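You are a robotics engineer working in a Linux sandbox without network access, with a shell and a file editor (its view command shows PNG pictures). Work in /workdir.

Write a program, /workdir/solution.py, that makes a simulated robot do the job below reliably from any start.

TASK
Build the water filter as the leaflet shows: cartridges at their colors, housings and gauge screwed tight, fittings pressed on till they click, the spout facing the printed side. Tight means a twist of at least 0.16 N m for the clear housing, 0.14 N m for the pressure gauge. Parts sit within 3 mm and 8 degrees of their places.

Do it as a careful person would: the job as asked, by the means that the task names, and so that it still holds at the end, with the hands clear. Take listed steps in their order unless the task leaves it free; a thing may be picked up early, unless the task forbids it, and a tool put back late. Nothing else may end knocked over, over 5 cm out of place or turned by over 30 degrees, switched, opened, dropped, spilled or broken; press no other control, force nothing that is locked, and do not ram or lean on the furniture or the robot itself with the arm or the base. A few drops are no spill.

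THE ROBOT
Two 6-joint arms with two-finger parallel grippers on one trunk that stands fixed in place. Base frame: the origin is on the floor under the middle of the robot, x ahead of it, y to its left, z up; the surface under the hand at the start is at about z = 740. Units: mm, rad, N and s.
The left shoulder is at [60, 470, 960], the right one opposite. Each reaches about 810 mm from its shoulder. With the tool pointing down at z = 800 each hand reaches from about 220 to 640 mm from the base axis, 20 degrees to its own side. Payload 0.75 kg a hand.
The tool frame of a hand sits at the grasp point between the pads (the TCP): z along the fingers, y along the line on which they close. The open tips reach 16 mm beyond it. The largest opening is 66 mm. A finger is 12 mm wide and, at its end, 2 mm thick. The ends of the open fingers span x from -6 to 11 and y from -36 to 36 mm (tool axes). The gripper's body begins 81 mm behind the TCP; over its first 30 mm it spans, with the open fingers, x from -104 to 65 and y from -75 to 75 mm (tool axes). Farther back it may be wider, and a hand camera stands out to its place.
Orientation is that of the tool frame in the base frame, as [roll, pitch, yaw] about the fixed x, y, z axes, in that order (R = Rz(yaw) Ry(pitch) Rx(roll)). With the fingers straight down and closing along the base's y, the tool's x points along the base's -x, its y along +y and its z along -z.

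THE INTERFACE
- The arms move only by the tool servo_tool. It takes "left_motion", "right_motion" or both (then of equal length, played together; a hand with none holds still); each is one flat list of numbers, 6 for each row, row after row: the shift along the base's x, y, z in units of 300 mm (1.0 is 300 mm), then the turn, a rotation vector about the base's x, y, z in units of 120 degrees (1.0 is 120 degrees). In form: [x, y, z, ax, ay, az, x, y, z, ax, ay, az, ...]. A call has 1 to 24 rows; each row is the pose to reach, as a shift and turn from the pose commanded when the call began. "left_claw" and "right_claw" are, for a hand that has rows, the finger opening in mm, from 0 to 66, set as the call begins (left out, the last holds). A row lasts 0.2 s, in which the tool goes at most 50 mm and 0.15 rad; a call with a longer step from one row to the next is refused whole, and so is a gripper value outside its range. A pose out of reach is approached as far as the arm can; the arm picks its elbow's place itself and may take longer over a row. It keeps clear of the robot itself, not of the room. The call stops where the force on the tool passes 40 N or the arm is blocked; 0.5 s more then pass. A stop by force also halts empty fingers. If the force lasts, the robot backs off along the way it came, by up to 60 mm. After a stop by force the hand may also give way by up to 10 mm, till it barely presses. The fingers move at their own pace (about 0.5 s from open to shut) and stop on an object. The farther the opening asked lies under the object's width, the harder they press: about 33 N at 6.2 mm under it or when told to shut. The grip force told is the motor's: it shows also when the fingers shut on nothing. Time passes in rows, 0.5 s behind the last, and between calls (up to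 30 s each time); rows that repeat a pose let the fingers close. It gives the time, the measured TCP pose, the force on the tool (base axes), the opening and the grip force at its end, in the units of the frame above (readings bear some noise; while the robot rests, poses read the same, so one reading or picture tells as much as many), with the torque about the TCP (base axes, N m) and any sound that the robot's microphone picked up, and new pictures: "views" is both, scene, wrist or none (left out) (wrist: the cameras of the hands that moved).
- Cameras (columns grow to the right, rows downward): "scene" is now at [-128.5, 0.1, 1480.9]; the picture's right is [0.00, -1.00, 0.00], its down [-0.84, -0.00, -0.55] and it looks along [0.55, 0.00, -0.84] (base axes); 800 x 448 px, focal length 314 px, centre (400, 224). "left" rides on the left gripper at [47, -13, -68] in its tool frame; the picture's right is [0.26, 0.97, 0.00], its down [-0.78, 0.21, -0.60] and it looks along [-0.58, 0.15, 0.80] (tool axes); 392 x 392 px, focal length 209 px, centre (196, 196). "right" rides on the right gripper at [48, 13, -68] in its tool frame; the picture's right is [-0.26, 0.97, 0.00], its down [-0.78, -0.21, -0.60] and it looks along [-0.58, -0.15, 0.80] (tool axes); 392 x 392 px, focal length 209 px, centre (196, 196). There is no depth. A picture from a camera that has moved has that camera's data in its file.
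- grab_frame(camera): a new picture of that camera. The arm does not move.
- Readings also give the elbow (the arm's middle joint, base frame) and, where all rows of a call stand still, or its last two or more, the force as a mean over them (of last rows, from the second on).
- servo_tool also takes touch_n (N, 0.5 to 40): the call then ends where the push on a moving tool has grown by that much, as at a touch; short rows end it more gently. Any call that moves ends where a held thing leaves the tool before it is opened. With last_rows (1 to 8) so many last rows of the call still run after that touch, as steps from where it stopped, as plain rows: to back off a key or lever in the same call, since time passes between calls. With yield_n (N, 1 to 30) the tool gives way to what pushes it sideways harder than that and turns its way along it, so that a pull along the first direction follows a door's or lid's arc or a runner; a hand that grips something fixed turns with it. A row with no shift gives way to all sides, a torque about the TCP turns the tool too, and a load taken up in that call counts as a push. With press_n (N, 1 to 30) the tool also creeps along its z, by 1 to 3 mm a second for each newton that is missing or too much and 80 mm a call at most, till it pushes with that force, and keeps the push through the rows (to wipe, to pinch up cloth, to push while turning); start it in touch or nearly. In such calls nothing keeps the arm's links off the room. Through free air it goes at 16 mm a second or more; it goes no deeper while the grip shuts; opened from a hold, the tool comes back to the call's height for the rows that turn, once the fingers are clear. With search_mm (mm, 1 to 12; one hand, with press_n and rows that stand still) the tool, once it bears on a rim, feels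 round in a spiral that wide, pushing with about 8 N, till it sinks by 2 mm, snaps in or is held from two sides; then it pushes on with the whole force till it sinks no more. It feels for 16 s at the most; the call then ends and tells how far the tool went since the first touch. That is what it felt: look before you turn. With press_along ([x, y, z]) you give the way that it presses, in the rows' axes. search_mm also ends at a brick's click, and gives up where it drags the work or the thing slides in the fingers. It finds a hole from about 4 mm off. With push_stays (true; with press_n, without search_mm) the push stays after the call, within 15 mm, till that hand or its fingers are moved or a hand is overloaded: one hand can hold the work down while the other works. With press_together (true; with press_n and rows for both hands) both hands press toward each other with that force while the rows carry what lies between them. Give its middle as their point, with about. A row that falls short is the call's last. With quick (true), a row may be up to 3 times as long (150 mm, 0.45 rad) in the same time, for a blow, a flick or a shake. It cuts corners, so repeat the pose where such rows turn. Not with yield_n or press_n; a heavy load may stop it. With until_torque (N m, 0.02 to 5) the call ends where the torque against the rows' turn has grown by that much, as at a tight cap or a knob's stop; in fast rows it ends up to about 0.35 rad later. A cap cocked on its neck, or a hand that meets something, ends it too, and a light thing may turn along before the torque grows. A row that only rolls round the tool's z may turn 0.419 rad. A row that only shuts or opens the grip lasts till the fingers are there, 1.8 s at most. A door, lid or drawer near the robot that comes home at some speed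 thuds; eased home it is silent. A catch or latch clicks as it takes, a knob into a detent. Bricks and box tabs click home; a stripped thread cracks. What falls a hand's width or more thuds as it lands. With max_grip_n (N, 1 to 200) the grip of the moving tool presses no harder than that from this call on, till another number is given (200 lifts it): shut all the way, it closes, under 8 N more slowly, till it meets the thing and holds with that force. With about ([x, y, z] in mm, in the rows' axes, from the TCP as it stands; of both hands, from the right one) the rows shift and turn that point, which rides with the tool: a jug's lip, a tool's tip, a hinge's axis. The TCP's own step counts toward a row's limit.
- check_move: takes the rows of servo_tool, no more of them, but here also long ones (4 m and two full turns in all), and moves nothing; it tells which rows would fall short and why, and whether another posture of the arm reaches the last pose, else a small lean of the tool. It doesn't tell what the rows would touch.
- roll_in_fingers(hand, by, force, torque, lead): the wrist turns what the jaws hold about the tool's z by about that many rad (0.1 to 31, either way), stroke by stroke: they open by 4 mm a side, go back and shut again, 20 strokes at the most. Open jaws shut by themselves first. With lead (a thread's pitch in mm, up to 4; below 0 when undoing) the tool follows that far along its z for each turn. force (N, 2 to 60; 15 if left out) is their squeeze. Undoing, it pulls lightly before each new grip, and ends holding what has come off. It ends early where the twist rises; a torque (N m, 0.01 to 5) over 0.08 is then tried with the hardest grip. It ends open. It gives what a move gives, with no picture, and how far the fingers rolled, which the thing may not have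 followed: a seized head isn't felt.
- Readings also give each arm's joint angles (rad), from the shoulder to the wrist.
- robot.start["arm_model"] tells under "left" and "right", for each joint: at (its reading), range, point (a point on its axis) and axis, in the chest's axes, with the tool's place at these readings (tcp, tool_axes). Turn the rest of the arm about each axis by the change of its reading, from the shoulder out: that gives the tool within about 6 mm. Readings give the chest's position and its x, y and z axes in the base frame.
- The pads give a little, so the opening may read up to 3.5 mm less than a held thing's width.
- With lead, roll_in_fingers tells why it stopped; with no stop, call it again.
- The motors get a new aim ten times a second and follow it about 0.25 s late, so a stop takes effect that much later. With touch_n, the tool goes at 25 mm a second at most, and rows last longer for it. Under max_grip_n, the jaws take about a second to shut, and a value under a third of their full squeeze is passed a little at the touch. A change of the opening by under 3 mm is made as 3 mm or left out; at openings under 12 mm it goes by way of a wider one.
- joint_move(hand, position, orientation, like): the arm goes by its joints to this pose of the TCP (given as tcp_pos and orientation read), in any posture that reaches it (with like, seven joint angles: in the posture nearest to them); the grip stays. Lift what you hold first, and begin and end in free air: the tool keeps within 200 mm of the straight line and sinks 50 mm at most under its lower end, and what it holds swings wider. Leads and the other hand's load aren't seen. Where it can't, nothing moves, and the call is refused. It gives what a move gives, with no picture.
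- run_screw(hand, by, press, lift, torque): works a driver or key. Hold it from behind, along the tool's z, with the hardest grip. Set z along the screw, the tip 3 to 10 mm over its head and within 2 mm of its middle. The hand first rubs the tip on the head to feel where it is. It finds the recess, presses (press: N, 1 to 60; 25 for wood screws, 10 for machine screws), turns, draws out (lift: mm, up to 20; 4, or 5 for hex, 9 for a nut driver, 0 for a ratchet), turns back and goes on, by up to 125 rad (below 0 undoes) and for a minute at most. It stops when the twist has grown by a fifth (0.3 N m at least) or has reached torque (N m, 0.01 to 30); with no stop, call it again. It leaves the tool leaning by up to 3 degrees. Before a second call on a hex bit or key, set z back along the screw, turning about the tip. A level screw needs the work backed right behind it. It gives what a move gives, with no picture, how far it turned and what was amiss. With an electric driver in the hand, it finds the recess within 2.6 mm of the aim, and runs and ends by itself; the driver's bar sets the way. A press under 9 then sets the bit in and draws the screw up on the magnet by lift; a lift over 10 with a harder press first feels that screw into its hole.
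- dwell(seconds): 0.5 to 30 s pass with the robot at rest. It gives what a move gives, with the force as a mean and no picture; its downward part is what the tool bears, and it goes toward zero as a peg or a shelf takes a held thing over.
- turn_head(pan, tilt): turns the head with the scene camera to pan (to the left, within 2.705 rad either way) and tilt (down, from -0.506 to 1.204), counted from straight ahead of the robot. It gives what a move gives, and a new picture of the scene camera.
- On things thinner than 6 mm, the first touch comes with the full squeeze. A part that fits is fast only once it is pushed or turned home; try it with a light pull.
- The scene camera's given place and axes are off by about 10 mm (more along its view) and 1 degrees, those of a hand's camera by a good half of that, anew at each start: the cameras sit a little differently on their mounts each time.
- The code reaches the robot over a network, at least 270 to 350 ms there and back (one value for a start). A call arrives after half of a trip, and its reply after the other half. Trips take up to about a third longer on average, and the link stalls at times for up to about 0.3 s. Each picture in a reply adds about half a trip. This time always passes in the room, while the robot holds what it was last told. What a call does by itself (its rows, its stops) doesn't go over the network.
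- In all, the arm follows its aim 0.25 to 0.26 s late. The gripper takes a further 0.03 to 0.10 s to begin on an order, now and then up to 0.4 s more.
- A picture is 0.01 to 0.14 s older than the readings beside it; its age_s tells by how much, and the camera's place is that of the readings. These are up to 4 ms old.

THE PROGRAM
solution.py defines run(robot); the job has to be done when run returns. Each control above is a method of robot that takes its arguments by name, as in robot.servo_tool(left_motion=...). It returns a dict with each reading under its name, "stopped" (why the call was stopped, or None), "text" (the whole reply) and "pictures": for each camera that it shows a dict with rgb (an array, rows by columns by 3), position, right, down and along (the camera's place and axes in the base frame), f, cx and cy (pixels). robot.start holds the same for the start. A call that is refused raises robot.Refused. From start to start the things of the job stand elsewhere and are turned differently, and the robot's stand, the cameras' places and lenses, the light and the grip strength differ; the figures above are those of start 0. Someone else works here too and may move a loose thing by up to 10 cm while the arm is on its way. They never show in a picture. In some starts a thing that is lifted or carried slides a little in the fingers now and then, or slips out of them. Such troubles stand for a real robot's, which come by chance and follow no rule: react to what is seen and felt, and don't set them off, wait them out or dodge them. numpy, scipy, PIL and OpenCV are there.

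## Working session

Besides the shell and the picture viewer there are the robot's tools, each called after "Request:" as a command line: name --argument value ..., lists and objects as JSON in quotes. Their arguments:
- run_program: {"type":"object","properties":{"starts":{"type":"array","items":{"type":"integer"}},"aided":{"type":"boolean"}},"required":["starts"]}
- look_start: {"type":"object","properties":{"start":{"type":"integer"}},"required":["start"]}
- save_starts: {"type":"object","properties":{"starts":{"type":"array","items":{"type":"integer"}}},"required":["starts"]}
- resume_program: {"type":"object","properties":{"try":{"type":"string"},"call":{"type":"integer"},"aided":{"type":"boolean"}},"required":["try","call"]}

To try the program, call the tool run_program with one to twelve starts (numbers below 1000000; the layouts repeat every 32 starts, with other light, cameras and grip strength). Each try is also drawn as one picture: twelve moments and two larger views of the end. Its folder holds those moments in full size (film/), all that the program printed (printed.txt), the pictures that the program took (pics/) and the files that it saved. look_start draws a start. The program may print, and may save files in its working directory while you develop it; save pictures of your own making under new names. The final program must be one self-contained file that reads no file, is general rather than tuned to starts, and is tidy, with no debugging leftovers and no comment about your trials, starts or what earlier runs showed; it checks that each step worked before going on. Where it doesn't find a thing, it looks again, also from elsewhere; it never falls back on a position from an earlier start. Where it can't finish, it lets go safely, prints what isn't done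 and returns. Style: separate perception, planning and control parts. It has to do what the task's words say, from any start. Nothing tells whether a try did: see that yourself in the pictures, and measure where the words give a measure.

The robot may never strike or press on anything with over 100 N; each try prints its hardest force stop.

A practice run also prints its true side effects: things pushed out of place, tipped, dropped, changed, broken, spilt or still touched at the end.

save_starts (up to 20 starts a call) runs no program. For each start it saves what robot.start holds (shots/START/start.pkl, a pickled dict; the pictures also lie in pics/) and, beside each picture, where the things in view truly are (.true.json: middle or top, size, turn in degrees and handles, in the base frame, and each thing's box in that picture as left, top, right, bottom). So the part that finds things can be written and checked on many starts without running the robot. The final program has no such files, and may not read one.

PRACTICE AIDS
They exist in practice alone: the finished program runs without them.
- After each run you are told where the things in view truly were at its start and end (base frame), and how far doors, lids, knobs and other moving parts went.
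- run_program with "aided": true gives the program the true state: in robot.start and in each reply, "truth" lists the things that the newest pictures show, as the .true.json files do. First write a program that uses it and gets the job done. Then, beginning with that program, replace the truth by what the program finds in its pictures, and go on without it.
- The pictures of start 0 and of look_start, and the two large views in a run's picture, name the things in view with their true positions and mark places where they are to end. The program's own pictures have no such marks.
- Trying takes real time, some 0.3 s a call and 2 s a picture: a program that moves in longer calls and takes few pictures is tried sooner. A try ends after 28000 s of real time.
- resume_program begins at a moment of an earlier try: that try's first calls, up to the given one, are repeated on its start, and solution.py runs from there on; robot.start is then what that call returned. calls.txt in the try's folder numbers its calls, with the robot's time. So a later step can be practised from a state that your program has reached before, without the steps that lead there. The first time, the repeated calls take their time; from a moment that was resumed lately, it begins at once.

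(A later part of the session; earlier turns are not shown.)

```bash
cd /workdir; cat src/32_planner.py
```

```text
@dataclass
class Move:
    """One pick and place. `turn` picks one of the part's poses that are alike; `rest` is None if it goes on the base."""
    hand: str
    grasp: Grasp
    turn: np.ndarray
    target: np.ndarray
    rest: int
    cost: float


class Planner:
    """Chooses hands, grasps, resting spots and ways."""
    REGRASP_COST = 2.5

    def __init__(self, world):
        self.world, self.calibration = world, world.calibration

    def relief(self, *without):
        return Relief(self.world.pieces(without))

    def pose_costs(self, hand, T, opening, relief, rise=25.0, lean_weight=1.0):
        """The cost of working with the tool at each pose, which is entered from `rise` above."""
        flat = T.reshape(-1, 4, 4)
        costs = np.where(lean(flat) < 95 * DEG, lean_weight * (lean(flat) / 0.8) ** 2 + (flat[:, 2, 1] / 0.4) ** 2, np.inf)
        for height in (0, rise):
            alive = np.flatnonzero(np.isfinite(costs))
            costs[alive] += posture_cost(self.calibration.joints(hand, raised(flat[alive], height))) / 2
        alive = np.flatnonzero(np.isfinite(costs))
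        costs[alive] += np.array([np.inf, 1.2, 0.5, 0])[relief.room(flat[alive], opening)]
        return costs.reshape(T.shape[:-2])

    def grasp_costs(self, kind, poses, relief, **options):
        """Costs for part poses of any shape, with two more axes: hand and grasp."""
        return np.stack([np.stack([self.pose_costs(hand, poses @ grasp.tool, grasp.opening, relief, **options)
                                   for grasp in grasps_of(kind)], -1) for hand in HANDS], -2)

    def free_spots(self, kind, rest, relief, keep_off):
        """Spots on the table with room for a part at any turn, and the cost of their crowding."""
        size = length(carry(kind.rests[rest], kind.vertices)[:, :2]).max()
        grid = np.array([(x, y, TABLE_Z + 1) for x in range(250, 680, 15) for y in range(-600, 601, 15)], float)
        gaps = cv2.distanceTransform((relief.heights == 0).astype(np.uint8), cv2.DIST_L2, 5) * relief.CELL
        gaps = gaps[tuple(relief.cells(grid).T)] - size
        good = self.world.lies_on_table(grid, size + 30) & (gaps > 22)
        if keep_off is not None:
            good &= base_gaps(keep_off, grid).min(0) > size + 25
        spots = []
        for k in sorted(np.flatnonzero(good), key=lambda k: -gaps[k]):
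            if all(length(grid[k] - grid[other]) > 0.25 * abs(grid[k, 1]) + 35 for other in spots):
                spots.append(k)
        return on_table(*grid[spots, :2].T), (1 - gaps[spots] / 70).clip(0)

    def resting_costs(self, kind, rest, relief, keep_off):
        """Poses to put a part down in (spot, turn, alike) and the costs of holding it there."""
        spots, crowding = self.free_spots(kind, rest, relief, keep_off)
        turns = rot_z(np.linspace(0, 2 * np.pi, 1 if rest == 0 and kind.round else 18, endpoint=False))
        states = kind.alike(spots[:, None] @ turns @ kind.rests[rest], 24 if rest == 0 else 4)
        return states, self.grasp_costs(kind, states, relief) + crowding.reshape(-1, 1, 1, 1, 1)

    def transfer(self, thing, place, postures, keep_off=None):
        """The first move of the cheapest way to get a part to its place, by way of the table where that is better.

        With `keep_off` (poses of the base) the part is to be put down out of their way instead.
        """
        kind, grasps, relief = thing.kind, grasps_of(thing.kind), self.relief(thing)
        turns = kind.alike(np.eye(4))
        picks = self.grasp_costs(kind, thing.pose @ turns, relief)
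        if np.isinf(picks).all():
            return None
        for h, hand in enumerate(HANDS):
            q = self.calibration.joints(hand, thing.pose @ turns[:, None] @ np.array([grasp.tool for grasp in grasps]))
            picks[:, h] += 0.05 * np.nan_to_num(np.abs(q - postures[hand])[..., 3:].sum(-1))
        clearing = keep_off is not None
        seats = kind.alike((keep_off[-1] if clearing else self.world.base.pose) @ place.mount(place.release))
        inserts = self.grasp_costs(kind, seats, Relief([]) if clearing else relief, lean_weight=4.0,
                                   rise=place.entry - place.release + 20)
        inserts[..., [not grasp.final for grasp in grasps]] = np.inf
        options, onward, tables = [] if clearing else [(inserts, seats, None)], inserts.min(0), []
        for rest in range(len(kind.rests)):
            if options and min((picks.min(0) + ends.min(0)).min() for ends, _, _ in options) < (9 if rest else self.REGRASP_COST):
                break
            tables.append(self.resting_costs(kind, rest, relief, keep_off))
            for table_rest, (states, costs) in [*enumerate(tables)] * 2:
                if len(states):
                    worth = (costs + onward).min((2, 3, 4), keepdims=True).clip(0, 30 if clearing else np.inf)
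                    puts = (costs + worth + self.REGRASP_COST).reshape(-1, *onward.shape)
                    options.append((puts, states.reshape(-1, 4, 4), table_rest))
                    onward = np.minimum(onward, puts.min(0))
        best = None
        for ends, targets, rest in options:
            totals = picks.min(0) + ends.min(0)
            h, g = np.unravel_index(totals.argmin(), totals.shape)
            if totals[h, g] < (np.inf if best is None else best.cost):
                best = Move(HANDS[h], grasps[g], turns[picks[:, h, g].argmin()], targets[ends[:, h, g].argmin()], rest,
                            totals[h, g])
        return best

    def best_pose(self, poses, opening, relief, hands=HANDS, **options):
        """The hand and the tool pose that suit best, or None."""
        costs = np.array([self.pose_costs(hand, poses, opening, relief, **options) for hand in hands])
        h, k = np.unravel_index(costs.argmin(), costs.shape)
        return (hands[h], poses[k]) if np.isfinite(costs[h, k]) else None

    def screwing(self, head, opening, relief):
        """The hand, and the range of its last joint, to turn a part whose head is at this point (tool straight down)."""
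        best = (0, None)
        for hand in HANDS:
            q = np.tile(self.calibration.joints(hand, pose(*head) @ rot_y(np.pi)), (31, 1))
            q[:, 5] = np.linspace(-150, 150, 31) * DEG
            if np.isfinite(posture_cost(q[15])):
                free = relief.room(self.calibration.tool(hand, q), opening) > 0
                edges = np.flatnonzero(np.diff(np.r_[0, free, 0])).reshape(-1, 2)
                for first, end in edges[np.diff(edges)[:, 0] > 6]:
                    best = max(best, (end - first + 10 / (1 + posture_cost(q[15])), (hand, q[first, 5], q[end - 1, 5])),
                               key=lambda item: item[0])
        return best[1]

    # ---- ways

    def lifted(self, hand, q, height, radius):
        """Postures from q straight up by `height`, drawn in where the arm would get too stretched, then to `radius`."""
        T, shoulder = self.calibration.tool(hand, q), self.calibration.shoulder(hand)[:3, 3]
        wrist = T[:3, 3] - HAND_LENGTH * T[:3, 2] - shoulder
        rises = np.r_[np.arange(12, min(height, 40), 12), np.arange(45, height, 30), height]
        radii = np.minimum(length(wrist[:2]), np.sqrt(max(597, length(wrist)) ** 2 - (wrist[2] + rises) ** 2))
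        rises, radii = np.r_[rises, height], np.r_[radii, min(radii[-1], radius)]
        shifts = np.outer(radii / length(wrist[:2]) - 1, wrist[:2])
        return np.vstack([q, self.calibration.joints(hand, pose(*shifts.T, rises) @ T)])

    def route(self, hand, start, goal, relief, opening, load=None):
        """Postures that lead from start to goal over all things; `load` are points of a held part (tool frame)."""
        points = np.vstack([finger_points(round(opening)), BODY_POINTS] + ([] if load is None else [load]))
        lowest = [carry(self.calibration.tool(hand, q), points)[:, 2].min() for q in (start, goal)]
        far = length(forward(start)[:2, 3] - forward(goal)[:2, 3]) > 150
        heights = np.roll(np.arange(30, 280, 30), -3 * far)
        for margin, radius, cruise in product((25, 12), (600, 430, 300), TABLE_Z + heights):
            up, down = (self.lifted(hand, q, max(cruise - z, 0), radius) for q, z in zip((start, goal), lowest))
            across = np.linspace(up[-1], down[-1], 30)
            if not ((across > JOINT_LOW) & (across < JOINT_HIGH)).all() or np.vstack([up, down])[:, 4].min() < 0.25:
                continue
            ends = np.vstack([np.linspace(way[-2], way[-1], 8) for way in (up, down)])
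            if (relief.clear(carry(self.calibration.tool(hand, across), points), margin, margin).all()
                    and relief.clear(carry(self.calibration.tool(hand, ends), points), margin / 2).all()):
                way = np.vstack([up, up[-1:], down[-1:], down[::-1]])
                return way[np.r_[True, length(np.diff(way, axis=0)) > 1e-4]][1:]
        return None

    def lookout(self, hand, work, thing, relief):
        """A posture near the working pose from which the hand's camera sees the thing well, from above."""
        best, mount = (-np.inf, None), self.calibration.mount(hand)
        points = carry(thing.pose, thing.kind.skin)
        for swing, back, rise in product((0, 25, 50), (55, 90, 130), (0, 25, 50, 90)):
            T = raised(backed(work @ rot_y(-swing * DEG), back), rise)
            q = self.calibration.joints(hand, T)
            seen, sight = carry(inverse(T @ mount), points), points.mean(0) - (T @ mount)[:3, 3]
            above = carry(T, finger_points(MAX_OPENING))[:, 2].min() > points[:, 2].max() + 12
            if above and np.isfinite(posture_cost(q)) and relief.room(T[None], MAX_OPENING)[0] > 1:
                score = (np.mean((np.abs(seen[:, :2]) < 0.85 * seen[:, 2:]).all(1)) - (back + rise + swing) / 600
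                         + min(-sight[2] / length(sight), 0.85))
                best = max(best, (score, q), key=lambda item: item[0])
        return best[1]

    def viewpoints(self, hand, point, relief, distances=(260, 420), count=1200):
        """Safe postures, high over the table, from which the hand's camera looks at a point."""
        dice, mount = np.random.default_rng(1), self.calibration.mount(hand)
        offset = point - SHOULDER[hand][:3, 3]
        T = (rot_z(np.arctan2(offset[1], offset[0]) + dice.uniform(-1, 1, count))
             @ rot_y(np.pi - dice.uniform(0, 0.9, count)) @ rot_z(dice.uniform(-2.8, 2.8, count)))
        sight = carry(T @ mount, (0, 0.22, 1)) - (T @ mount)[:, :3, 3]
        T = pose(*(point - sight * dice.uniform(*distances, (count, 1)) - (T @ mount)[:, :3, 3]).T) @ T
        q = self.calibration.joints(hand, T)
        points = carry(T, np.vstack([finger_points(MAX_OPENING), BODY_POINTS])[::3])
        return q[(posture_cost(q) < 1.5) & (sight[:, 2] < -0.65) & relief.clear(points, 40, 165)]

    def calibration_postures(self, hand, relief, count):
        """Views of the base that together tell most about the arm's errors."""
        candidates = self.viewpoints(hand, carry(self.calibration.base, (0, 0, PLATE_TOP)), relief)[:120]
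        weights = [self.calibration.sensitivity(lambda: self.calibration.camera(hand, q)) / np.repeat((0.5, 0.003), 3)[:, None]
                   for q in candidates]
        covariance, chosen = np.diag(Calibration.PRIOR ** 2), []
        for _ in range(min(count, len(candidates))):
            k = np.argmax([np.linalg.det(np.eye(6) + A @ covariance @ A.T) for A in weights])
            A = weights[k]
            covariance = covariance - covariance @ A.T @ np.linalg.solve(np.eye(6) + A @ covariance @ A.T, A @ covariance)
            chosen.append(candidates[k])
        return sorted(chosen, key=lambda q: q[5])

    # ---- where the base should stand

    def base_costs(self, bases, places):
        """How hard the open steps would be with the base at each of these poses."""
        total = np.zeros(len(bases))
        for place in places:
            at = carry(bases, (*place.xy, 0))
            total += ((290 - at[:, 0]).clip(0) / 20) ** 2
            total += ((110 - np.abs(carry(inverse(self.world.leaflet.pose), at)[:, 0])).clip(0) / 40) ** 2
            if place.kind is SPOUT:
                tools = [grasp.tool for grasp in grasps_of(SPOUT) if grasp.final and grasp.tool[1, 2] < -0.7]
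                poses, relief = bases[:, None] @ place.mount(place.release) @ tools, Relief(self.world.leaflet.pieces)
                total += 2 * np.min([self.pose_costs(hand, poses, 56, relief, 40, 0) for hand in HANDS], (0, 2)).clip(0, 25)
                continue
            sources = [thing.pose[:2, 3] for thing in self.world.loose(place.kind)]
            upright = 520 if place.kind is HOUSING else 545
            limit = upright + {HOUSING: 42, GAUGE: 25}.get(place.kind, 130)
            costs = []
            for hand in HANDS:
                shoulder = SHOULDER[hand][:2, 3]
                reach = length(at[:, :2] - shoulder)
                relay = np.mean([np.clip((length(source - shoulder) - 580) / 60, 0, 2.5) for source in sources] or [0])
                costs.append(((reach - upright + 15).clip(0) / 60) ** 2 + relay * (1 if len(place.kind.rests) == 1 else 0.4)
                             + (reach > limit) * (15 + (reach - limit) / 10))
            total += np.min(costs, 0)
        corners = carry(bases, [(x, y, 0) for x in (-150, 150) for y in (-68, 68)])
        return np.where((self.world.lies_on_table(corners, 12) & (corners[..., 0] > 215)).all(1), total, 1e4)

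    def base_drags(self, places):
        """Ways to drag the base to a better place: (poses on the way, parts that are in the way), best first."""
        base, shifts = self.calibration.base, np.arange(-260, 261, 20.0)
        steps = np.array(list(product(shifts, shifts, np.arange(-120, 121, 10) * DEG)))
        pivot = carry(base, (*POSTS[1], 0))

        def dragged(step):
            return pose(*pivot) @ pose(step[..., 0], step[..., 1]) @ rot_z(step[..., 2]) @ pose(*-pivot) @ base

        gains = min(self.base_costs(base[None], places)[0], 300) - self.base_costs(dragged(steps), places) - (
            3 + length(steps[:, :2]) / 100 + 1.5 * np.abs(steps[:, 2]))
        things = self.world.loose() + [self.world.leaflet]
        skins = [carry(thing.pose, thing.kind.skin) for thing in things]
        skins = [skin[skin[:, 2] < skin[:, 2].min() + 80][:, :3] for skin in skins]
        skins = [skin[np.unique(np.round(skin[:, :2] / 10), axis=0, return_index=True)[1]] for skin in skins]
        firsts = np.cumsum([0] + [len(skin) for skin in skins[:-1]])
        points = np.vstack(skins)
        needed = np.minimum(base_gaps(base[None], points)[0] - 3, 18)
        ranked = []
        for k in np.argsort(-gains)[:2500]:
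            if gains[k] <= max([0] + sorted(item[0] for item in ranked)[-40:-39]):
                break
            way = dragged(steps[k] * np.linspace(0, 1, 9)[:, None])
            hit = np.add.reduceat((base_gaps(way, points) < needed).any(0), firsts) > 0
            blockers = [thing for thing, flag in zip(things, hit) if flag]
            if not hit[-1] and gains[k] > 3 * len(blockers):
                ranked.append((gains[k] - 3 * len(blockers), way, blockers))
        return [item[1:] for item in sorted(ranked, key=lambda item: -item[0])[:40]]

    def base_grasp(self, way, without):
        """The hand and grasp to drag the base along these poses, or None."""
        grasps = grasps_of(BASE)
        tools = np.array([grasp.tool for grasp in grasps])
        here, around = self.relief(*without), self.relief(self.world.base, *without)
        costs = np.array([self.pose_costs(hand, way[0] @ tools, MAX_OPENING, here) for hand in HANDS])
        costs += np.abs(carry(tools, PAD)[:, 0]) / 40
        for h, hand in enumerate(HANDS):
            alive = np.flatnonzero(np.isfinite(costs[h]))
            poses = way[::2, None] @ tools[alive]
            costs[h, alive] += self.pose_costs(hand, poses, MAX_OPENING, around).mean(0)
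            costs[h, alive[(np.abs(np.diff(self.calibration.joints(hand, poses), axis=0)) > 1).any((0, 2))]] = np.inf
        h, g = np.unravel_index(costs.argmin(), costs.shape)
        return (HANDS[h], grasps[g]) if np.isfinite(costs[h, g]) else None


def base_gaps(bases, points):
    """Distances of points from the base plate, for each of its poses."""
    beyond = np.abs(carry(inverse(bases), points)[..., :2]) - (150, 68)
    return length(beyond.clip(0)) + beyond.max(-1).clip(None, 0)
```

```bash
cd /workdir; cat src/40_control.py
```

```text
# ========================================================================================= control

class Mishap(Exception):
    """A step did not go as it should."""


class Link:
    """The connection to the robot, its newest reading, and the clicks heard so far."""

    def __init__(self, robot):
        self.robot, self.reading, self.clicks = robot, robot.start, 0

    def call(self, control, **arguments):
        try:
            self.reading = getattr(self.robot, control)(**arguments)
        except self.robot.Refused as refusal:
            raise Mishap(f'{control} was refused: {refusal}')
        self.clicks += any(word in str(self.reading.get('heard', '')) for word in ('snap', 'click'))
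        return self.reading

    def overview(self):
        return self.call('turn_head', pan=0.0, tilt=0.87)


STIFFNESS = np.array([43, 265, 227, 10.4, 37.1, 10.4])
EVERY_JOINT = np.ones(6)


class Arm:
    """One soft arm. A joint moves only once its command is beyond the edge of a band of friction around it.

    Poses are true tool poses; `point` is the point of the tool frame that has to be exact.
    """

    def __init__(self, link, hand, calibration):
        self.link, self.hand, self.calibration = link, hand, calibration
        self.bias, self.drag = np.zeros((2, 6)), 5.0
        self.resync()

    def read(self, name):
        return self.link.reading[f'{self.hand}_{name}']

    @property
    def q(self):
        return joint_reading(self.link.reading, self.hand)

    @property
    def tool(self):
        return self.calibration.tool(self.hand, self.q)

    @property
    def width(self):
        return self.read('gripper_width')

    def posture(self, T):
        q = self.calibration.joints(self.hand, T)
        if not ((q > JOINT_LOW) & (q < JOINT_HIGH)).all():
            raise Mishap('a pose is out of reach')
        return q

    def error(self, T, point):
        tool = self.tool
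        return np.r_[carry(T, point) - carry(tool, point), rotation_vector(T @ inverse(tool))]

    def edge(self, q, direction):
        """How far the commands lead the joints when these just slide in the given directions (0: rest mid-band)."""
        weight = gravity_torques(q)
        middle = weight * (0, -0.16, -0.09, -0.56, -0.3, 0) + (0, -0.17, 0, 0, 0, 0)
        half = np.array([0.16, 0.5 + 0.08 * abs(weight[1]), 0.44, 0.15, 0.22, 0.21])
        return (middle + direction * half) * DEG + self.bias[0] * (1 - direction) / 2 + self.bias[1] * (1 + direction) / 2

    def bearing(self):
        """The upward force on the tool, from the torque of the shoulder, less that joint's friction on the way down."""
        axes, origins, frames = joint_axes(self.q)
        return -axes[1] @ np.cross(origins[3], self.read('ft_force')) / length(frames[-1][:2, 3]) - self.drag

    # ---- commands

    def resync(self):
        """Makes the robot's commanded pose a known one, at which the arm rests."""
        self.command = self.q + self.edge(self.q, 0 * EVERY_JOINT)
        T = SHOULDER[self.hand] @ forward(self.command)
        self.link.call('joint_move', hand=self.hand, position=T[:3, 3].tolist(),
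                       orientation=Rotation.from_matrix(T[:3, :3]).as_euler('xyz').tolist(),
                       like=np.insert(self.command * JOINT_SIGN[self.hand], 2, 0).tolist())

    @staticmethod
    def subdivide(commands):
        """The rows that lead through the commands without a step that is too long."""
        rows = []
        for start, end in zip(commands, commands[1:]):
            most_turn, count = (0.4 if np.allclose(start[:5], end[:5], 0, 1e-9) else 0.14), 1
            while True:
                poses = forward(np.linspace(start, end, count + 1))
                steps = np.array([between(A, B) for A, B in zip(poses, poses[1:])])
                excess = max(length(steps[:, :3]).max() / 45, length(steps[:, 3:]).max() / most_turn,
                             np.abs(end - start).max() / count / 0.4)
                if excess <= 1:
                    break
                count = int(count * excess) + 1
            rows += list(np.linspace(start, end, count + 1)[1:])
        return rows

    def send(self, commands, claw=None, **options):
        """Plays joint commands. False if a torque limit ended them."""
        rows = self.subdivide([self.command, *commands])
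        if claw is not None:
            options[self.hand + '_claw'] = float(claw)
        while rows:
            count, start = len(rows) if len(rows) <= 24 else 18, forward(self.command)
            motion = [np.r_[(T - start)[:3, 3] / 300, rotation_vector(T @ inverse(start)) / (120 * DEG)]
                      for T in forward(rows[:count])]
            reading = self.link.call('servo_tool', **{self.hand + '_motion': np.ravel(motion).tolist()}, **options)
            self.command, rows = rows[count - 1], rows[count:]
            if reading['stopped'] or 'out of reach' in reading['text']:
                self.resync()
                if 'the torque grew' in str(reading['stopped']):
                    return False
                raise Mishap(reading['stopped'] or 'a pose is out of reach')
        return True

    def follow(self, postures, **options):
        """Goes through free air by way of these postures, and learns about friction from where it ends."""
        start = self.q
        steps = np.diff([start, *postures], axis=0)
        commands = [q + self.edge(q, (step / max(0.04 * np.abs(step).max(), 0.02 * DEG)).clip(-1, 1))
                    for q, step in zip(postures, steps)]
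        self.send(commands + commands[-1:], **options)
        last, direction = steps[-1], np.sign(steps[-1])
        miss = self.command - self.q - self.edge(self.q, direction)
        sliding = np.abs(last) > max(0.15 * DEG, 0.04 * np.abs(last).max())
        for joint in np.flatnonzero(sliding & (np.abs(miss) < 0.6 * DEG)):
            self.bias[int(last[joint] > 0), joint] += 0.15 * miss[joint]
        self.bias = self.bias.clip(-0.35 * DEG, 0.35 * DEG)
        if last[1] > 0.2 * DEG and self.q[1] - start[1] > DEG:
            self.drag += 0.3 * self.bearing()

    def line(self, T, step=12.0, **options):
        start = self.tool
        change = between(start, T)
        count = int(max(length(change[:3]) / step, length(change[3:]) / 0.12)) + 1
        self.follow([self.posture(blend(start, T, share)) for share in np.linspace(0, 1, count + 1)[1:]], **options)

    def rise(self, height, **options):
        self.line(raised(self.tool, height), **options)

    def relax(self):
        self.send([self.q + self.edge(self.q, 0 * EVERY_JOINT)])

    def photograph(self):
        self.send([self.command], views='wrist')
        return self.link.reading

    def grip(self, force):
        self.send([self.command] * (4 if force > 100 else 8 if force > 8 else 14), claw=0, max_grip_n=force)

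    def open(self, opening):
        self.send([self.command] * 3, claw=opening, max_grip_n=200)

    def roll(self, angle, pace, **options):
        count = int(abs(angle) / pace) + 1
        return self.send(self.command + np.outer(np.linspace(0, angle, count + 1)[1:], np.eye(6)[5]), **options)

    def strain(self, q, force, point):
        """The command at which the tool, standing at q, presses with the force."""
        lead = jacobian(q, point)[:3].T @ force / 1000 / STIFFNESS
        return q + self.edge(q, (lead / (0.3 * DEG)).clip(-1, 1)) + lead

    def twisting(self):
        """The torque (N m) with which the wrist's last joint pulls beyond its friction."""
        return STIFFNESS[5] * (self.command - self.q - self.edge(self.q, EVERY_JOINT))[5]

    # ---- fine motion

    def correction(self, J, wanted, reluctance, joints):
        """The joint motion that gives the wanted one, preferring joints that are about to slide, and the lead it needs."""
        q, count = self.q, len(joints)
        lead = self.command - q
        slack = np.r_[(self.edge(q, EVERY_JOINT) - lead)[joints], (lead - self.edge(q, -EVERY_JOINT))[joints]].clip(0)
        penalty = np.diag(1 / np.tile(reluctance, 2) / DEG + slack / (0.37 * DEG) ** 2)
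        both = nnls(np.vstack([np.hstack([J, -J]), penalty]), np.r_[wanted, np.zeros(2 * count)], maxiter=500)[0]
        motion = both[:count] - both[count:]
        lead = np.where(motion > 0, slack[:count], -slack[count:]) * np.where(np.abs(motion) > 0.3 * DEG, 1, 0.7)
        return np.where(np.abs(motion) > 0.02 * DEG, 0.8 * motion + lead, 0)

    def nudge(self, T, point):
        weights = 1 / np.array([0.3, 0.3, 0.7, 0.5 * DEG, 0.5 * DEG, 0.7 * DEG])
        self.send([self.command + self.correction(jacobian(self.q, point) * weights[:, None], self.error(T, point) * weights,
                                                  np.full(6, 1.5), np.arange(6))])

    def settle(self, T, point, tolerance=0.7, tries=8):
        for _ in range(tries):
            if length(self.error(T, point) / (1, 1, 2, 1.7 * DEG, 1.7 * DEG, 2.5 * DEG)) < tolerance:
                break
            self.nudge(T, point)

    def glide(self, T, point, step=3.0, limit=4.0):
        """Creeps straight down to T until it meets something; gives the height that is left."""
        left = -self.error(T, point)[2]
        for _ in range(12 + int(left)):
            if left < 0.6:
                break
            self.nudge(raised(T, max(0, left - step)), point)
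            before, left = left, -self.error(T, point)[2]
            if before - left < 0.3 * min(step, before) and self.bearing() > limit:
                break
        return left

    def line_up(self, T, point):
        """Sets all joints but the shoulder so that the shoulder alone will bring the tool down to T."""
        weights, others = 1 / np.array([0.2, 0.2, 0.6 * DEG, 0.6 * DEG, DEG]), np.array([0, 2, 3, 4, 5])
        for _ in range(14):
            q = self.q
            resting = (q + self.edge(q, 0 * EVERY_JOINT))[2]
            for _ in range(3):
                q[1] += (carry(T, point) - carry(self.calibration.tool(self.hand, q), point))[2] / jacobian(q, point)[2, 1]
            tool, J, command = self.calibration.tool(self.hand, q), jacobian(q, point), self.command.copy()
            error = np.r_[(carry(T, point) - carry(tool, point))[:2], rotation_vector(T @ inverse(tool))]
            if length(error[:2]) > 0.4 or length(error[2:4]) > 1.2 * DEG:
                J = np.delete(J - np.outer(J[:, 1], J[2] / J[2, 1]), 2, 0)[:, others]
                command[others] += self.correction(J * weights[:, None], error * weights, (0.7, 0.4, 1.5, 1.5, 1.5), others)
            elif abs(command[2] - resting) < 0.15 * DEG:
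                break
            if command[2] == self.command[2]:
                command[2] = resting
            self.send([command])

    def sink(self, T, point, step=2.0, limit=4.0):
        """Lowers the tool by the shoulder alone to the height of T, until it meets something; gives the height left."""
        left = -self.error(T, point)[2]
        for _ in range(30):
            if left < 0.5:
                break
            q, command = self.q, self.command.copy()
            command[1] = max(command[1], (q + self.edge(q, EVERY_JOINT))[1] - 0.1 * DEG)
            command[1] -= min(left, step) / jacobian(q, point)[2, 1]
            self.send([command])
            before, left = left, -self.error(T, point)[2]
            if before - left < 0.3 * min(step, before) and self.bearing() > limit:
                break
        return left

    def enter(self, T, point, depth, limit):
        """Passes exactly through T and goes on down by `depth`; gives the depth that is left."""
        self.line(raised(T, 5), 5)
        self.line_up(T, point)
        return self.sink(raised(T, -depth), point, limit=limit)

    def haul(self, poses):
        """Pulls something heavy along the tool poses, taking most of its weight off the table meanwhile."""
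        start, lead = self.tool, jacobian(self.q, PAD)[:3].T @ (0, 0, 5) / 1000 / STIFFNESS
        for T in raised(np.array([start, start, *poses, poses[-1]]), 2):
            q = self.posture(T)
            self.send(np.linspace(self.command, q + self.edge(q, ((q - self.q) / (0.3 * DEG)).clip(-1, 1)) + lead, 4)[1:])
            lead = (lead + 0.5 * (q - self.q)).clip(-HAUL_TORQUES / STIFFNESS, HAUL_TORQUES / STIFFNESS)
        self.line(poses[-1])


HAUL_TORQUES = np.array([5, 4, 3, 1.5, 2, 1])
```

```bash
cd /workdir; cat src/50_job.py
```

```text
# ============================================================================================= job

PARKED = {hand: solve_arm(rot_z(side * 50 * DEG) @ pose(280, 0, 130) @ rot_y(np.pi)) for hand, side in zip(HANDS, (1, -1))}
HOVER = 40.0
SCREW_TORQUE = 0.32
# How deep a part has to be on before it is let go (mm), and how hard it is pushed to get there (N).
ENGAGEMENT = {SEAL: (6, 4), CAP: (2, 4), GAUGE: (4.5, 8), HOUSING: (98, 6), **{kind: (10, 6) for kind in CARTRIDGES}}
SCREW_GRIPS = {GAUGE: (PLATE_TOP + 37, 52.0), HOUSING: (PLATE_TOP + 125, MAX_OPENING)}


@dataclass
class Load:
    """A part in a hand, with its pose in the tool frame."""
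    arm: Arm
    thing: Thing
    grasp: Grasp
    held: np.ndarray

    @property
    def pose(self):
        return self.arm.tool @ self.held

    @property
    def mouth(self):
        return self.held[:3, 3]

    def tool_for(self, part_pose):
        return part_pose @ inverse(self.held)

    def is_held(self):
        return -0.25 * self.grasp.width - 2 < self.arm.width - self.grasp.width < 4 and self.arm.width > 2.5


class Job:
    """Surveys the table, brings the base within reach and works through the leaflet, checking each step."""

    def __init__(self, robot):
        self.link = Link(robot)
        self.world = World(robot.start)
        self.planner = Planner(self.world)
        self.arms = {hand: Arm(self.link, hand, self.world.calibration) for hand in HANDS}
        self.places = leaflet_steps()

    def run(self):
        try:
            self.persist(self.survey, 3)
            self.persist(self.position_base, 8)
            for place in self.places:
                self.persist(lambda: self.advance(place), 14)
        except Mishap as mishap:
            print('Giving up:', mishap)
        self.recover()
        left = [str(place) for place in self.places if not place.done]
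        print('Not done: ' + ', '.join(left) if left else 'The filter is built.')

    def persist(self, step, tries):
        """Repeats a step until it tells that its aim is reached."""
        for _ in range(tries):
            try:
                if step():
                    return
            except Mishap as mishap:
                print('Trying again:', mishap)
                self.recover()
        raise Mishap('too many tries')

    def recover(self):
        """Lets go, draws both hands back and parks them."""
        for arm in self.arms.values():
            try:
                if not self.is_parked(arm):
                    arm.relax()
                    arm.open(min(arm.width + 12, MAX_OPENING))
                    arm.line(backed(arm.tool, 30))
            except Mishap as mishap:
                print('Could not draw back:', mishap)
            try:
                self.park(arm)
            except Mishap as mishap:
                print('Could not park:', mishap)

    # ---- getting about and looking

    def travel(self, arm, goal, opening=None, load=None):
        """Moves over everything to a posture, empty (setting the opening) or with a load."""
        if load is None:
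            way = self.planner.route(arm.hand, arm.q, goal, self.planner.relief(), max(opening or 0, arm.width))
        else:
            way = self.planner.route(arm.hand, arm.q, goal, self.planner.relief(load.thing), arm.width,
                                     carry(load.held, load.thing.kind.skin))
        if way is None:
            raise Mishap('there is no free way')
        arm.follow(way, claw=opening)

    @staticmethod
    def is_parked(arm):
        return np.abs(arm.q - PARKED[arm.hand]).max() < 0.1

    def park(self, arm):
        if not self.is_parked(arm):
            self.travel(arm, PARKED[arm.hand])
            arm.resync()

    def use(self, hand):
        """The arm of this hand, once the other is out of its way."""
        self.park(self.arms[HANDS[hand == HANDS[0]]])
        return self.arms[hand]

    def look(self, arm):
        return self.world.view(arm.photograph(), arm.hand)

    def look_at_base(self, arm):
        view = self.look(arm)
        if not self.world.find_base(view):
            raise Mishap('the base is not where it was')
        return view

    def overview(self):
        for arm in self.arms.values():
            self.park(arm)
        view = self.world.view(self.link.overview(), 'scene')
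        self.world.find_base(view)
        self.world.review(view)

    def survey(self):
        """Finds furniture, base and parts, and calibrates both arms by looking at the base."""
        world = self.world
        for arm in self.arms.values():
            self.park(arm)
        overview = self.link.overview()
        world.find_furniture(world.view(overview, 'scene'))
        if not world.find_base(world.view(overview, 'scene')):
            raise Mishap('the base is not in sight')
        world.review(world.view(overview, 'scene'))
        readings = {hand: [] for hand in HANDS}
        for hand in HANDS:
            for q in self.planner.calibration_postures(hand, self.planner.relief(), 6):
                self.travel(self.use(hand), q, MAX_OPENING)
                readings[hand].append(self.arms[hand].photograph())
        if min(world.calibrate(overview, readings).values()) < 4:
            raise Mishap('too few good views of the base')
        for thing in world.loose():
            thing.pose = None
        world.find_furniture(world.view(overview, 'scene'))
        world.review(world.view(overview, 'scene'))
        for hand in HANDS:
            for reading in readings[hand]:
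                world.inspect(world.view(reading, hand))
        self.sweep(lambda: not world.missing())
        return True

    def sweep(self, wanted):
        """Looks over the table with the hands' cameras until a wanted part has turned up."""
        for hand, side in zip(HANDS, (1, -1)):
            for x, y in ((640, 380), (640, 110), (340, 110), (340, 380)):
                point = np.array([x, side * y, TABLE_Z])
                postures = self.planner.viewpoints(hand, point, self.planner.relief())
                if wanted() or not len(postures):
                    continue
                steepest = self.world.calibration.camera(hand, postures)[:, 2, 2].argmin()
                self.travel(self.use(hand), postures[steepest], MAX_OPENING)
                view = self.look(self.arms[hand])
                self.world.inspect(view)
                self.world.discover(view, point[:2], 260)

    # ---- picking and putting

    def plan(self, things, place, keep_off=None):
        """The part that is easiest to move, and its move."""
        postures = {hand: arm.q for hand, arm in self.arms.items()}
        moves = [(thing, self.planner.transfer(thing, place, postures, keep_off)) for thing in things]
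        return min([item for item in moves if item[1] is not None], key=lambda item: item[1].cost, default=(None, None))

    def scout(self, thing, move):
        """Looks at a part from nearby."""
        world = self.world
        lookout = self.planner.lookout(move.hand, thing.pose @ move.turn @ move.grasp.tool, thing, self.planner.relief())
        if lookout is None:
            return
        self.travel(self.use(move.hand), lookout, MAX_OPENING)
        view = self.look(self.arms[move.hand])
        if not (world.refine(view, thing, thing.doubt) or world.refine(view, thing, 60)):
            if thing.doubt >= UNCONFIRMED:
                world.refuted.append((thing.kind, thing.spot[:2, 3]))
            thing.pose = None
            raise Mishap(f'the {thing.kind.name} is not where it was')
        world.inspect(view)

    def close_on(self, arm, T, grasp):
        """Goes in from hovering and grips."""
        arm.settle(raised(backed(T, HOVER), 4), PAD, 1.0, 4)
        arm.line(raised(T, 4), 6)
        if arm.glide(T, PAD) > 2.5:
            raise Mishap('the fingers met something')
        arm.settle(T, PAD, 0.9, 3)
        arm.grip(grasp.force)

    def pick(self, thing, move):
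        arm, grasp, before = self.use(move.hand), move.grasp, thing.pose
        self.travel(arm, arm.posture(raised(backed(before @ move.turn @ grasp.tool, HOVER), 4)), grasp.opening)
        if not self.world.refine(self.look(arm), thing, 5) or (np.abs(between(before, thing.pose)) > np.repeat((12, 0.25), 3)).any():
            thing.doubt = UNCONFIRMED
            raise Mishap(f'the {thing.kind.name} is not where it was')
        T = thing.pose @ move.turn @ grasp.tool
        self.close_on(arm, T, grasp)
        off = between(arm.tool @ pose(*PAD), T @ pose(*PAD)) * (1, 0, 1, 0, 1, not thing.kind.round)
        load = Load(arm, thing, grasp, pose(*PAD) @ twist(off) @ pose(*-PAD) @ inverse(grasp.tool))
        if not load.is_held():
            thing.doubt = UNCONFIRMED
            raise Mishap(f'the fingers missed the {thing.kind.name}')
        return load

    def check_load(self, load, view):
        """Measures how the part sits in the fingers now; False if it can't be made out there."""
        load.thing.pose = load.pose
        fit = self.world.measure_held(view, load.thing, load.arm.tool @ pose(*PAD))
        if fit is not None:
            load.thing.pose, load.held = fit.pose, inverse(load.arm.tool) @ fit.pose
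        return fit is not None

    def put_down(self, load, target, rest):
        arm, thing = load.arm, load.thing
        self.travel(arm, arm.posture(raised(load.tool_for(target), 20)), load=load)
        self.check_load(load, self.look(arm))
        T = load.tool_for(target)
        arm.line(raised(T, 6), 5)
        arm.settle(raised(T, 6), PAD, 1.2, 4)
        arm.glide(raised(T, -2), PAD, 2.5, 3)
        spot = load.pose @ inverse(thing.kind.rests[rest])
        thing.pose, thing.rest, thing.doubt = on_table(*spot[:2, 3], heading(spot)) @ thing.kind.rests[rest], rest, 5.0
        self.let_go(arm, load.grasp.opening)

    @staticmethod
    def let_go(arm, opening):
        arm.relax()
        arm.open(opening)
        arm.line(backed(arm.tool, HOVER), 8)

    def shift(self, things, place, keep_off=None):
        """Moves one of the parts one step toward its place."""
        thing, move = self.plan(things, place, keep_off)
        if move is not None:
            self.scout(thing, move)
            thing, move = self.plan([thing], place, keep_off)
        if move is None:
            raise Mishap(f'no hand can take the {place.kind.name}')
        origin, rest = thing.pose @ move.turn, thing.rest
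        load = self.pick(thing, move)
        try:
            if move.rest is None:
                self.insert(load, place, inverse(self.world.base.pose @ place.mount(place.release)) @ move.target)
            else:
                self.put_down(load, move.target, move.rest)
        except Mishap:
            if load.is_held():
                self.put_down(load, origin, rest)
            elif thing.mount is None:
                thing.pose = None
            raise

    # ---- the base

    def position_base(self):
        """Drags the base to where the hands can work on it; tells whether it stands well."""
        self.overview()
        for way, blockers in self.planner.base_drags(self.places):
            found = self.planner.base_grasp(way, blockers)
            if found is not None:
                for thing in blockers:
                    self.shift([thing], self.place_of(thing), way)
                self.drag(way, *found)
                return False
        return True

    def place_of(self, thing):
        return next(place for place in self.places if place.kind is thing.kind and place.part is None)

    def drag(self, way, hand, grasp):
        world, arm = self.world, self.use(hand)
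        self.travel(arm, arm.posture(raised(backed(world.base.pose @ grasp.tool, HOVER), 4)), MAX_OPENING)
        self.look_at_base(arm)
        if length(between(way[0], world.base.pose)[:2]) > 10:
            raise Mishap('the base is not where it was')
        self.close_on(arm, world.base.pose @ grasp.tool, grasp)
        held = inverse(arm.tool) @ world.base.pose
        if abs(arm.width - grasp.width) > 5:
            raise Mishap('the fingers missed the base')
        try:
            arm.haul([blend(A, B, share) @ inverse(held) for A, B in zip(way, way[1:]) for share in (0.5, 1)])
        finally:
            world.move_base(8, 5, arm.tool @ held)
        self.let_go(arm, MAX_OPENING)

    # ---- building

    def advance(self, place):
        """Does the next thing that the place needs; tells whether it is done."""
        if place.part is None:
            self.overview()
            self.sweep(lambda: self.world.loose(place.kind))
            if not self.world.loose(place.kind):
                self.world.refuted.clear()
                raise Mishap(f'no {place.kind.name} is in sight')
            self.shift(self.world.loose(place.kind), place)
        elif place.fixing == 'press':
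            self.press_with_fingertips(place)
        elif place.fixing == 'screw':
            self.screw(place)
        return place.done

    def opening_of(self, place, view=None):
        """The pose of a part that just meets its place; a cartridge that it goes over is measured first."""
        T = self.world.base.pose @ place.mount(place.entry)
        if place.kind in (CAP, HOUSING):
            under = next(other.part for other in self.places if other.xy == place.xy and other.kind in CARTRIDGES)
            if view is not None and place.kind is CAP:
                self.check_mounted(under, view, spread((0.3, 0.3, 0.3), (1, 1, 0.01)))
            T[:2, 3] = carry(under.pose, (0, 0, under.kind.height))[:2]
        return T

    def check_mounted(self, thing, view, covariance):
        fit = self.world.measure(view, thing, covariance, tries=4)
        if fit is not None:
            thing.pose, thing.mount = fit.pose, inverse(self.world.base.pose) @ fit.pose
        return fit is not None

    def insert(self, load, place, turn):
        """Brings the part onto its port or post and lets go of it."""
        arm, thing, world = load.arm, load.thing, self.world
        depth, push = ENGAGEMENT.get(place.kind, (6, 9))
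        self.travel(arm, arm.posture(raised(load.tool_for(self.opening_of(place) @ turn), 15)), load=load)
        for offset in ((0, 0), (0, 0), (0, 0), (1.5, 0), (-1.5, 0), (0, 1.5), (0, -1.5)):
            view = self.look_with(load)
            T = pose(*offset) @ load.tool_for(self.opening_of(place, view) @ turn)
            if length(arm.error(T, load.mouth)[:2]) > 12:
                self.travel(arm, arm.posture(raised(T, 15)), load=load)
                continue
            arm.line(raised(T, 12), 5)
            arm.settle(raised(T, 12), load.mouth, 1.5, 3)
            if arm.enter(T, load.mouth, 4, push) < 2:
                if place.kind is not CAP:
                    T = load.tool_for(world.base.pose @ place.mount(place.release) @ turn)
                    arm.glide(T, load.mouth, 5 if place.kind is HOUSING else 3, push)
                self.look_with(load)
                if load.pose[2, 3] < TABLE_Z + place.entry - depth:
                    break
            arm.line(raised(arm.tool, max(0, place.entry + TABLE_Z + 15 - load.pose[2, 3])), 6)
        else:
            raise Mishap(f'the {place} does not go on')
        clicked = place.fixing == 'press' and self.press(arm, load.mouth, 24)
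        place.part, thing.mount = thing, place.mount(PLATE_TOP if clicked else place.lodge)
        world.move_base(0, 0)
        self.let_go(arm, load.grasp.opening)
        self.verify(arm, place)
        place.done = clicked or not place.fixing

    def look_with(self, load):
        """Measures the base, and the part in the hand."""
        load.thing.pose = load.pose
        view = self.look_at_base(load.arm)
        if not load.is_held():
            raise Mishap(f'the {load.thing.kind.name} slipped away')
        self.check_load(load, view)
        return view

    def verify(self, arm, place):
        """Makes sure by sight that the part sits on its place."""
        thing, expected = place.part, place.part.mount
        view = self.look_at_base(arm)
        seen = self.check_mounted(thing, view, spread((0.6, 0.6, 2), (3, 3, 0.01 if thing.kind.round else 5)))
        error = between(expected, thing.mount)
        if not seen or length(error[:3]) > 2.5 or length(error[3:]) > 6 * DEG:
            raise Mishap(f'the {place} does not sit well')

    def press(self, arm, point, most):
        """Pushes down ever harder until it clicks."""
        clicks, height = self.link.clicks, arm.tool[2, 3]
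        for force in np.arange(6, most + 1, 3):
            arm.send([arm.strain(arm.q, (0, 0, -force), point)] * 2)
            if self.link.clicks > clicks or arm.tool[2, 3] < height - 7:
                break
        return self.link.clicks > clicks

    def press_with_fingertips(self, place):
        thing, (tools, opening) = place.part, pushes_of(place.kind)
        found = self.planner.best_pose(thing.pose @ tools, opening, self.planner.relief(thing), lean_weight=3.0)
        if found is None:
            raise Mishap(f'no hand reaches the {place}')
        arm, relative = self.use(found[0]), inverse(self.world.base.pose) @ found[1]
        self.travel(arm, arm.posture(raised(backed(found[1], HOVER), 8)), opening)
        self.look_at_base(arm)
        T = self.world.base.pose @ relative
        arm.settle(raised(backed(T, HOVER), 8), FINGERTIP, 1.0, 4)
        arm.line(raised(T, 8), 6)
        arm.enter(T, FINGERTIP, 6, 4)
        clicked = self.press(arm, FINGERTIP, 39)
        arm.relax()
        arm.line(raised(arm.tool, 4))
        arm.line(backed(arm.tool, HOVER), 8)
        if not clicked:
            raise Mishap(f'the {place} does not click')
        thing.mount[2, 3] = PLATE_TOP
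        self.verify(arm, place)
        place.done = True

    def screw(self, place):
        """Turns the part on, stroke by stroke, until it is tight."""
        world, thing = self.world, place.part
        height, opening = SCREW_GRIPS[thing.kind]
        found = self.planner.screwing(carry(world.base.pose, (*place.xy, height)), opening, self.planner.relief(thing))
        if found is None:
            raise Mishap(f'no hand can turn the {place}')
        arm, first, last = self.use(found[0]), *found[1:]

        def stance(z, roll):
            return np.r_[arm.posture(pose(*carry(world.base.pose, (*place.xy, z))) @ rot_y(np.pi))[:5], roll]

        def bear_down(force):
            arm.send([arm.strain(stance(arm.tool[2, 3] - TABLE_Z, arm.q[5]), (0, 0, -force), TCP)])

        self.travel(arm, stance(height + HOVER, first), opening)
        self.look_at_base(arm)
        T = world.calibration.tool(arm.hand, stance(height, first))
        arm.settle(raised(T, HOVER), TCP, 1.0, 4)
        arm.line(T, 6)
        for _ in range(int(5.5 * 2 * np.pi / (last - first)) + 2):
            arm.settle(T, TCP)
            arm.grip(20)
            if abs(arm.width - 2 * thing.kind.radius) > 5:
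                raise Mishap(f'the fingers missed the {place}')
            while arm.q[5] < last - 0.1:
                bear_down(3)
                if not arm.roll(min(60 * DEG, last - arm.q[5]), 0.15, until_torque=0.15):
                    bear_down(8)
                    if self.tighten(arm):
                        thing.mount[2, 3] = PLATE_TOP
                        arm.open(opening)
                        arm.line(raised(T @ rot_z(arm.q[5] - first), HOVER), 8)
                        self.verify(arm, place)
                        place.done = True
                        return
            arm.relax()
            arm.open(opening)
            arm.roll(first - arm.command[5], 0.39)
        raise Mishap(f'the {place} does not get tight')

    @staticmethod
    def tighten(arm):
        """Raises the twist well over what counts as tight; False if the part just turns on."""
        start = arm.q[5]
        arm.grip(200)
        while arm.twisting() < SCREW_TORQUE and arm.q[5] < min(start + 20 * DEG, JOINT_HIGH[5] - 4 * DEG):
            arm.roll((SCREW_TORQUE - arm.twisting()) / STIFFNESS[5] + 0.4 * DEG, 0.02)
        return arm.twisting() > 0.75 * SCREW_TORQUE


def run(robot):
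    Job(robot).run()
```

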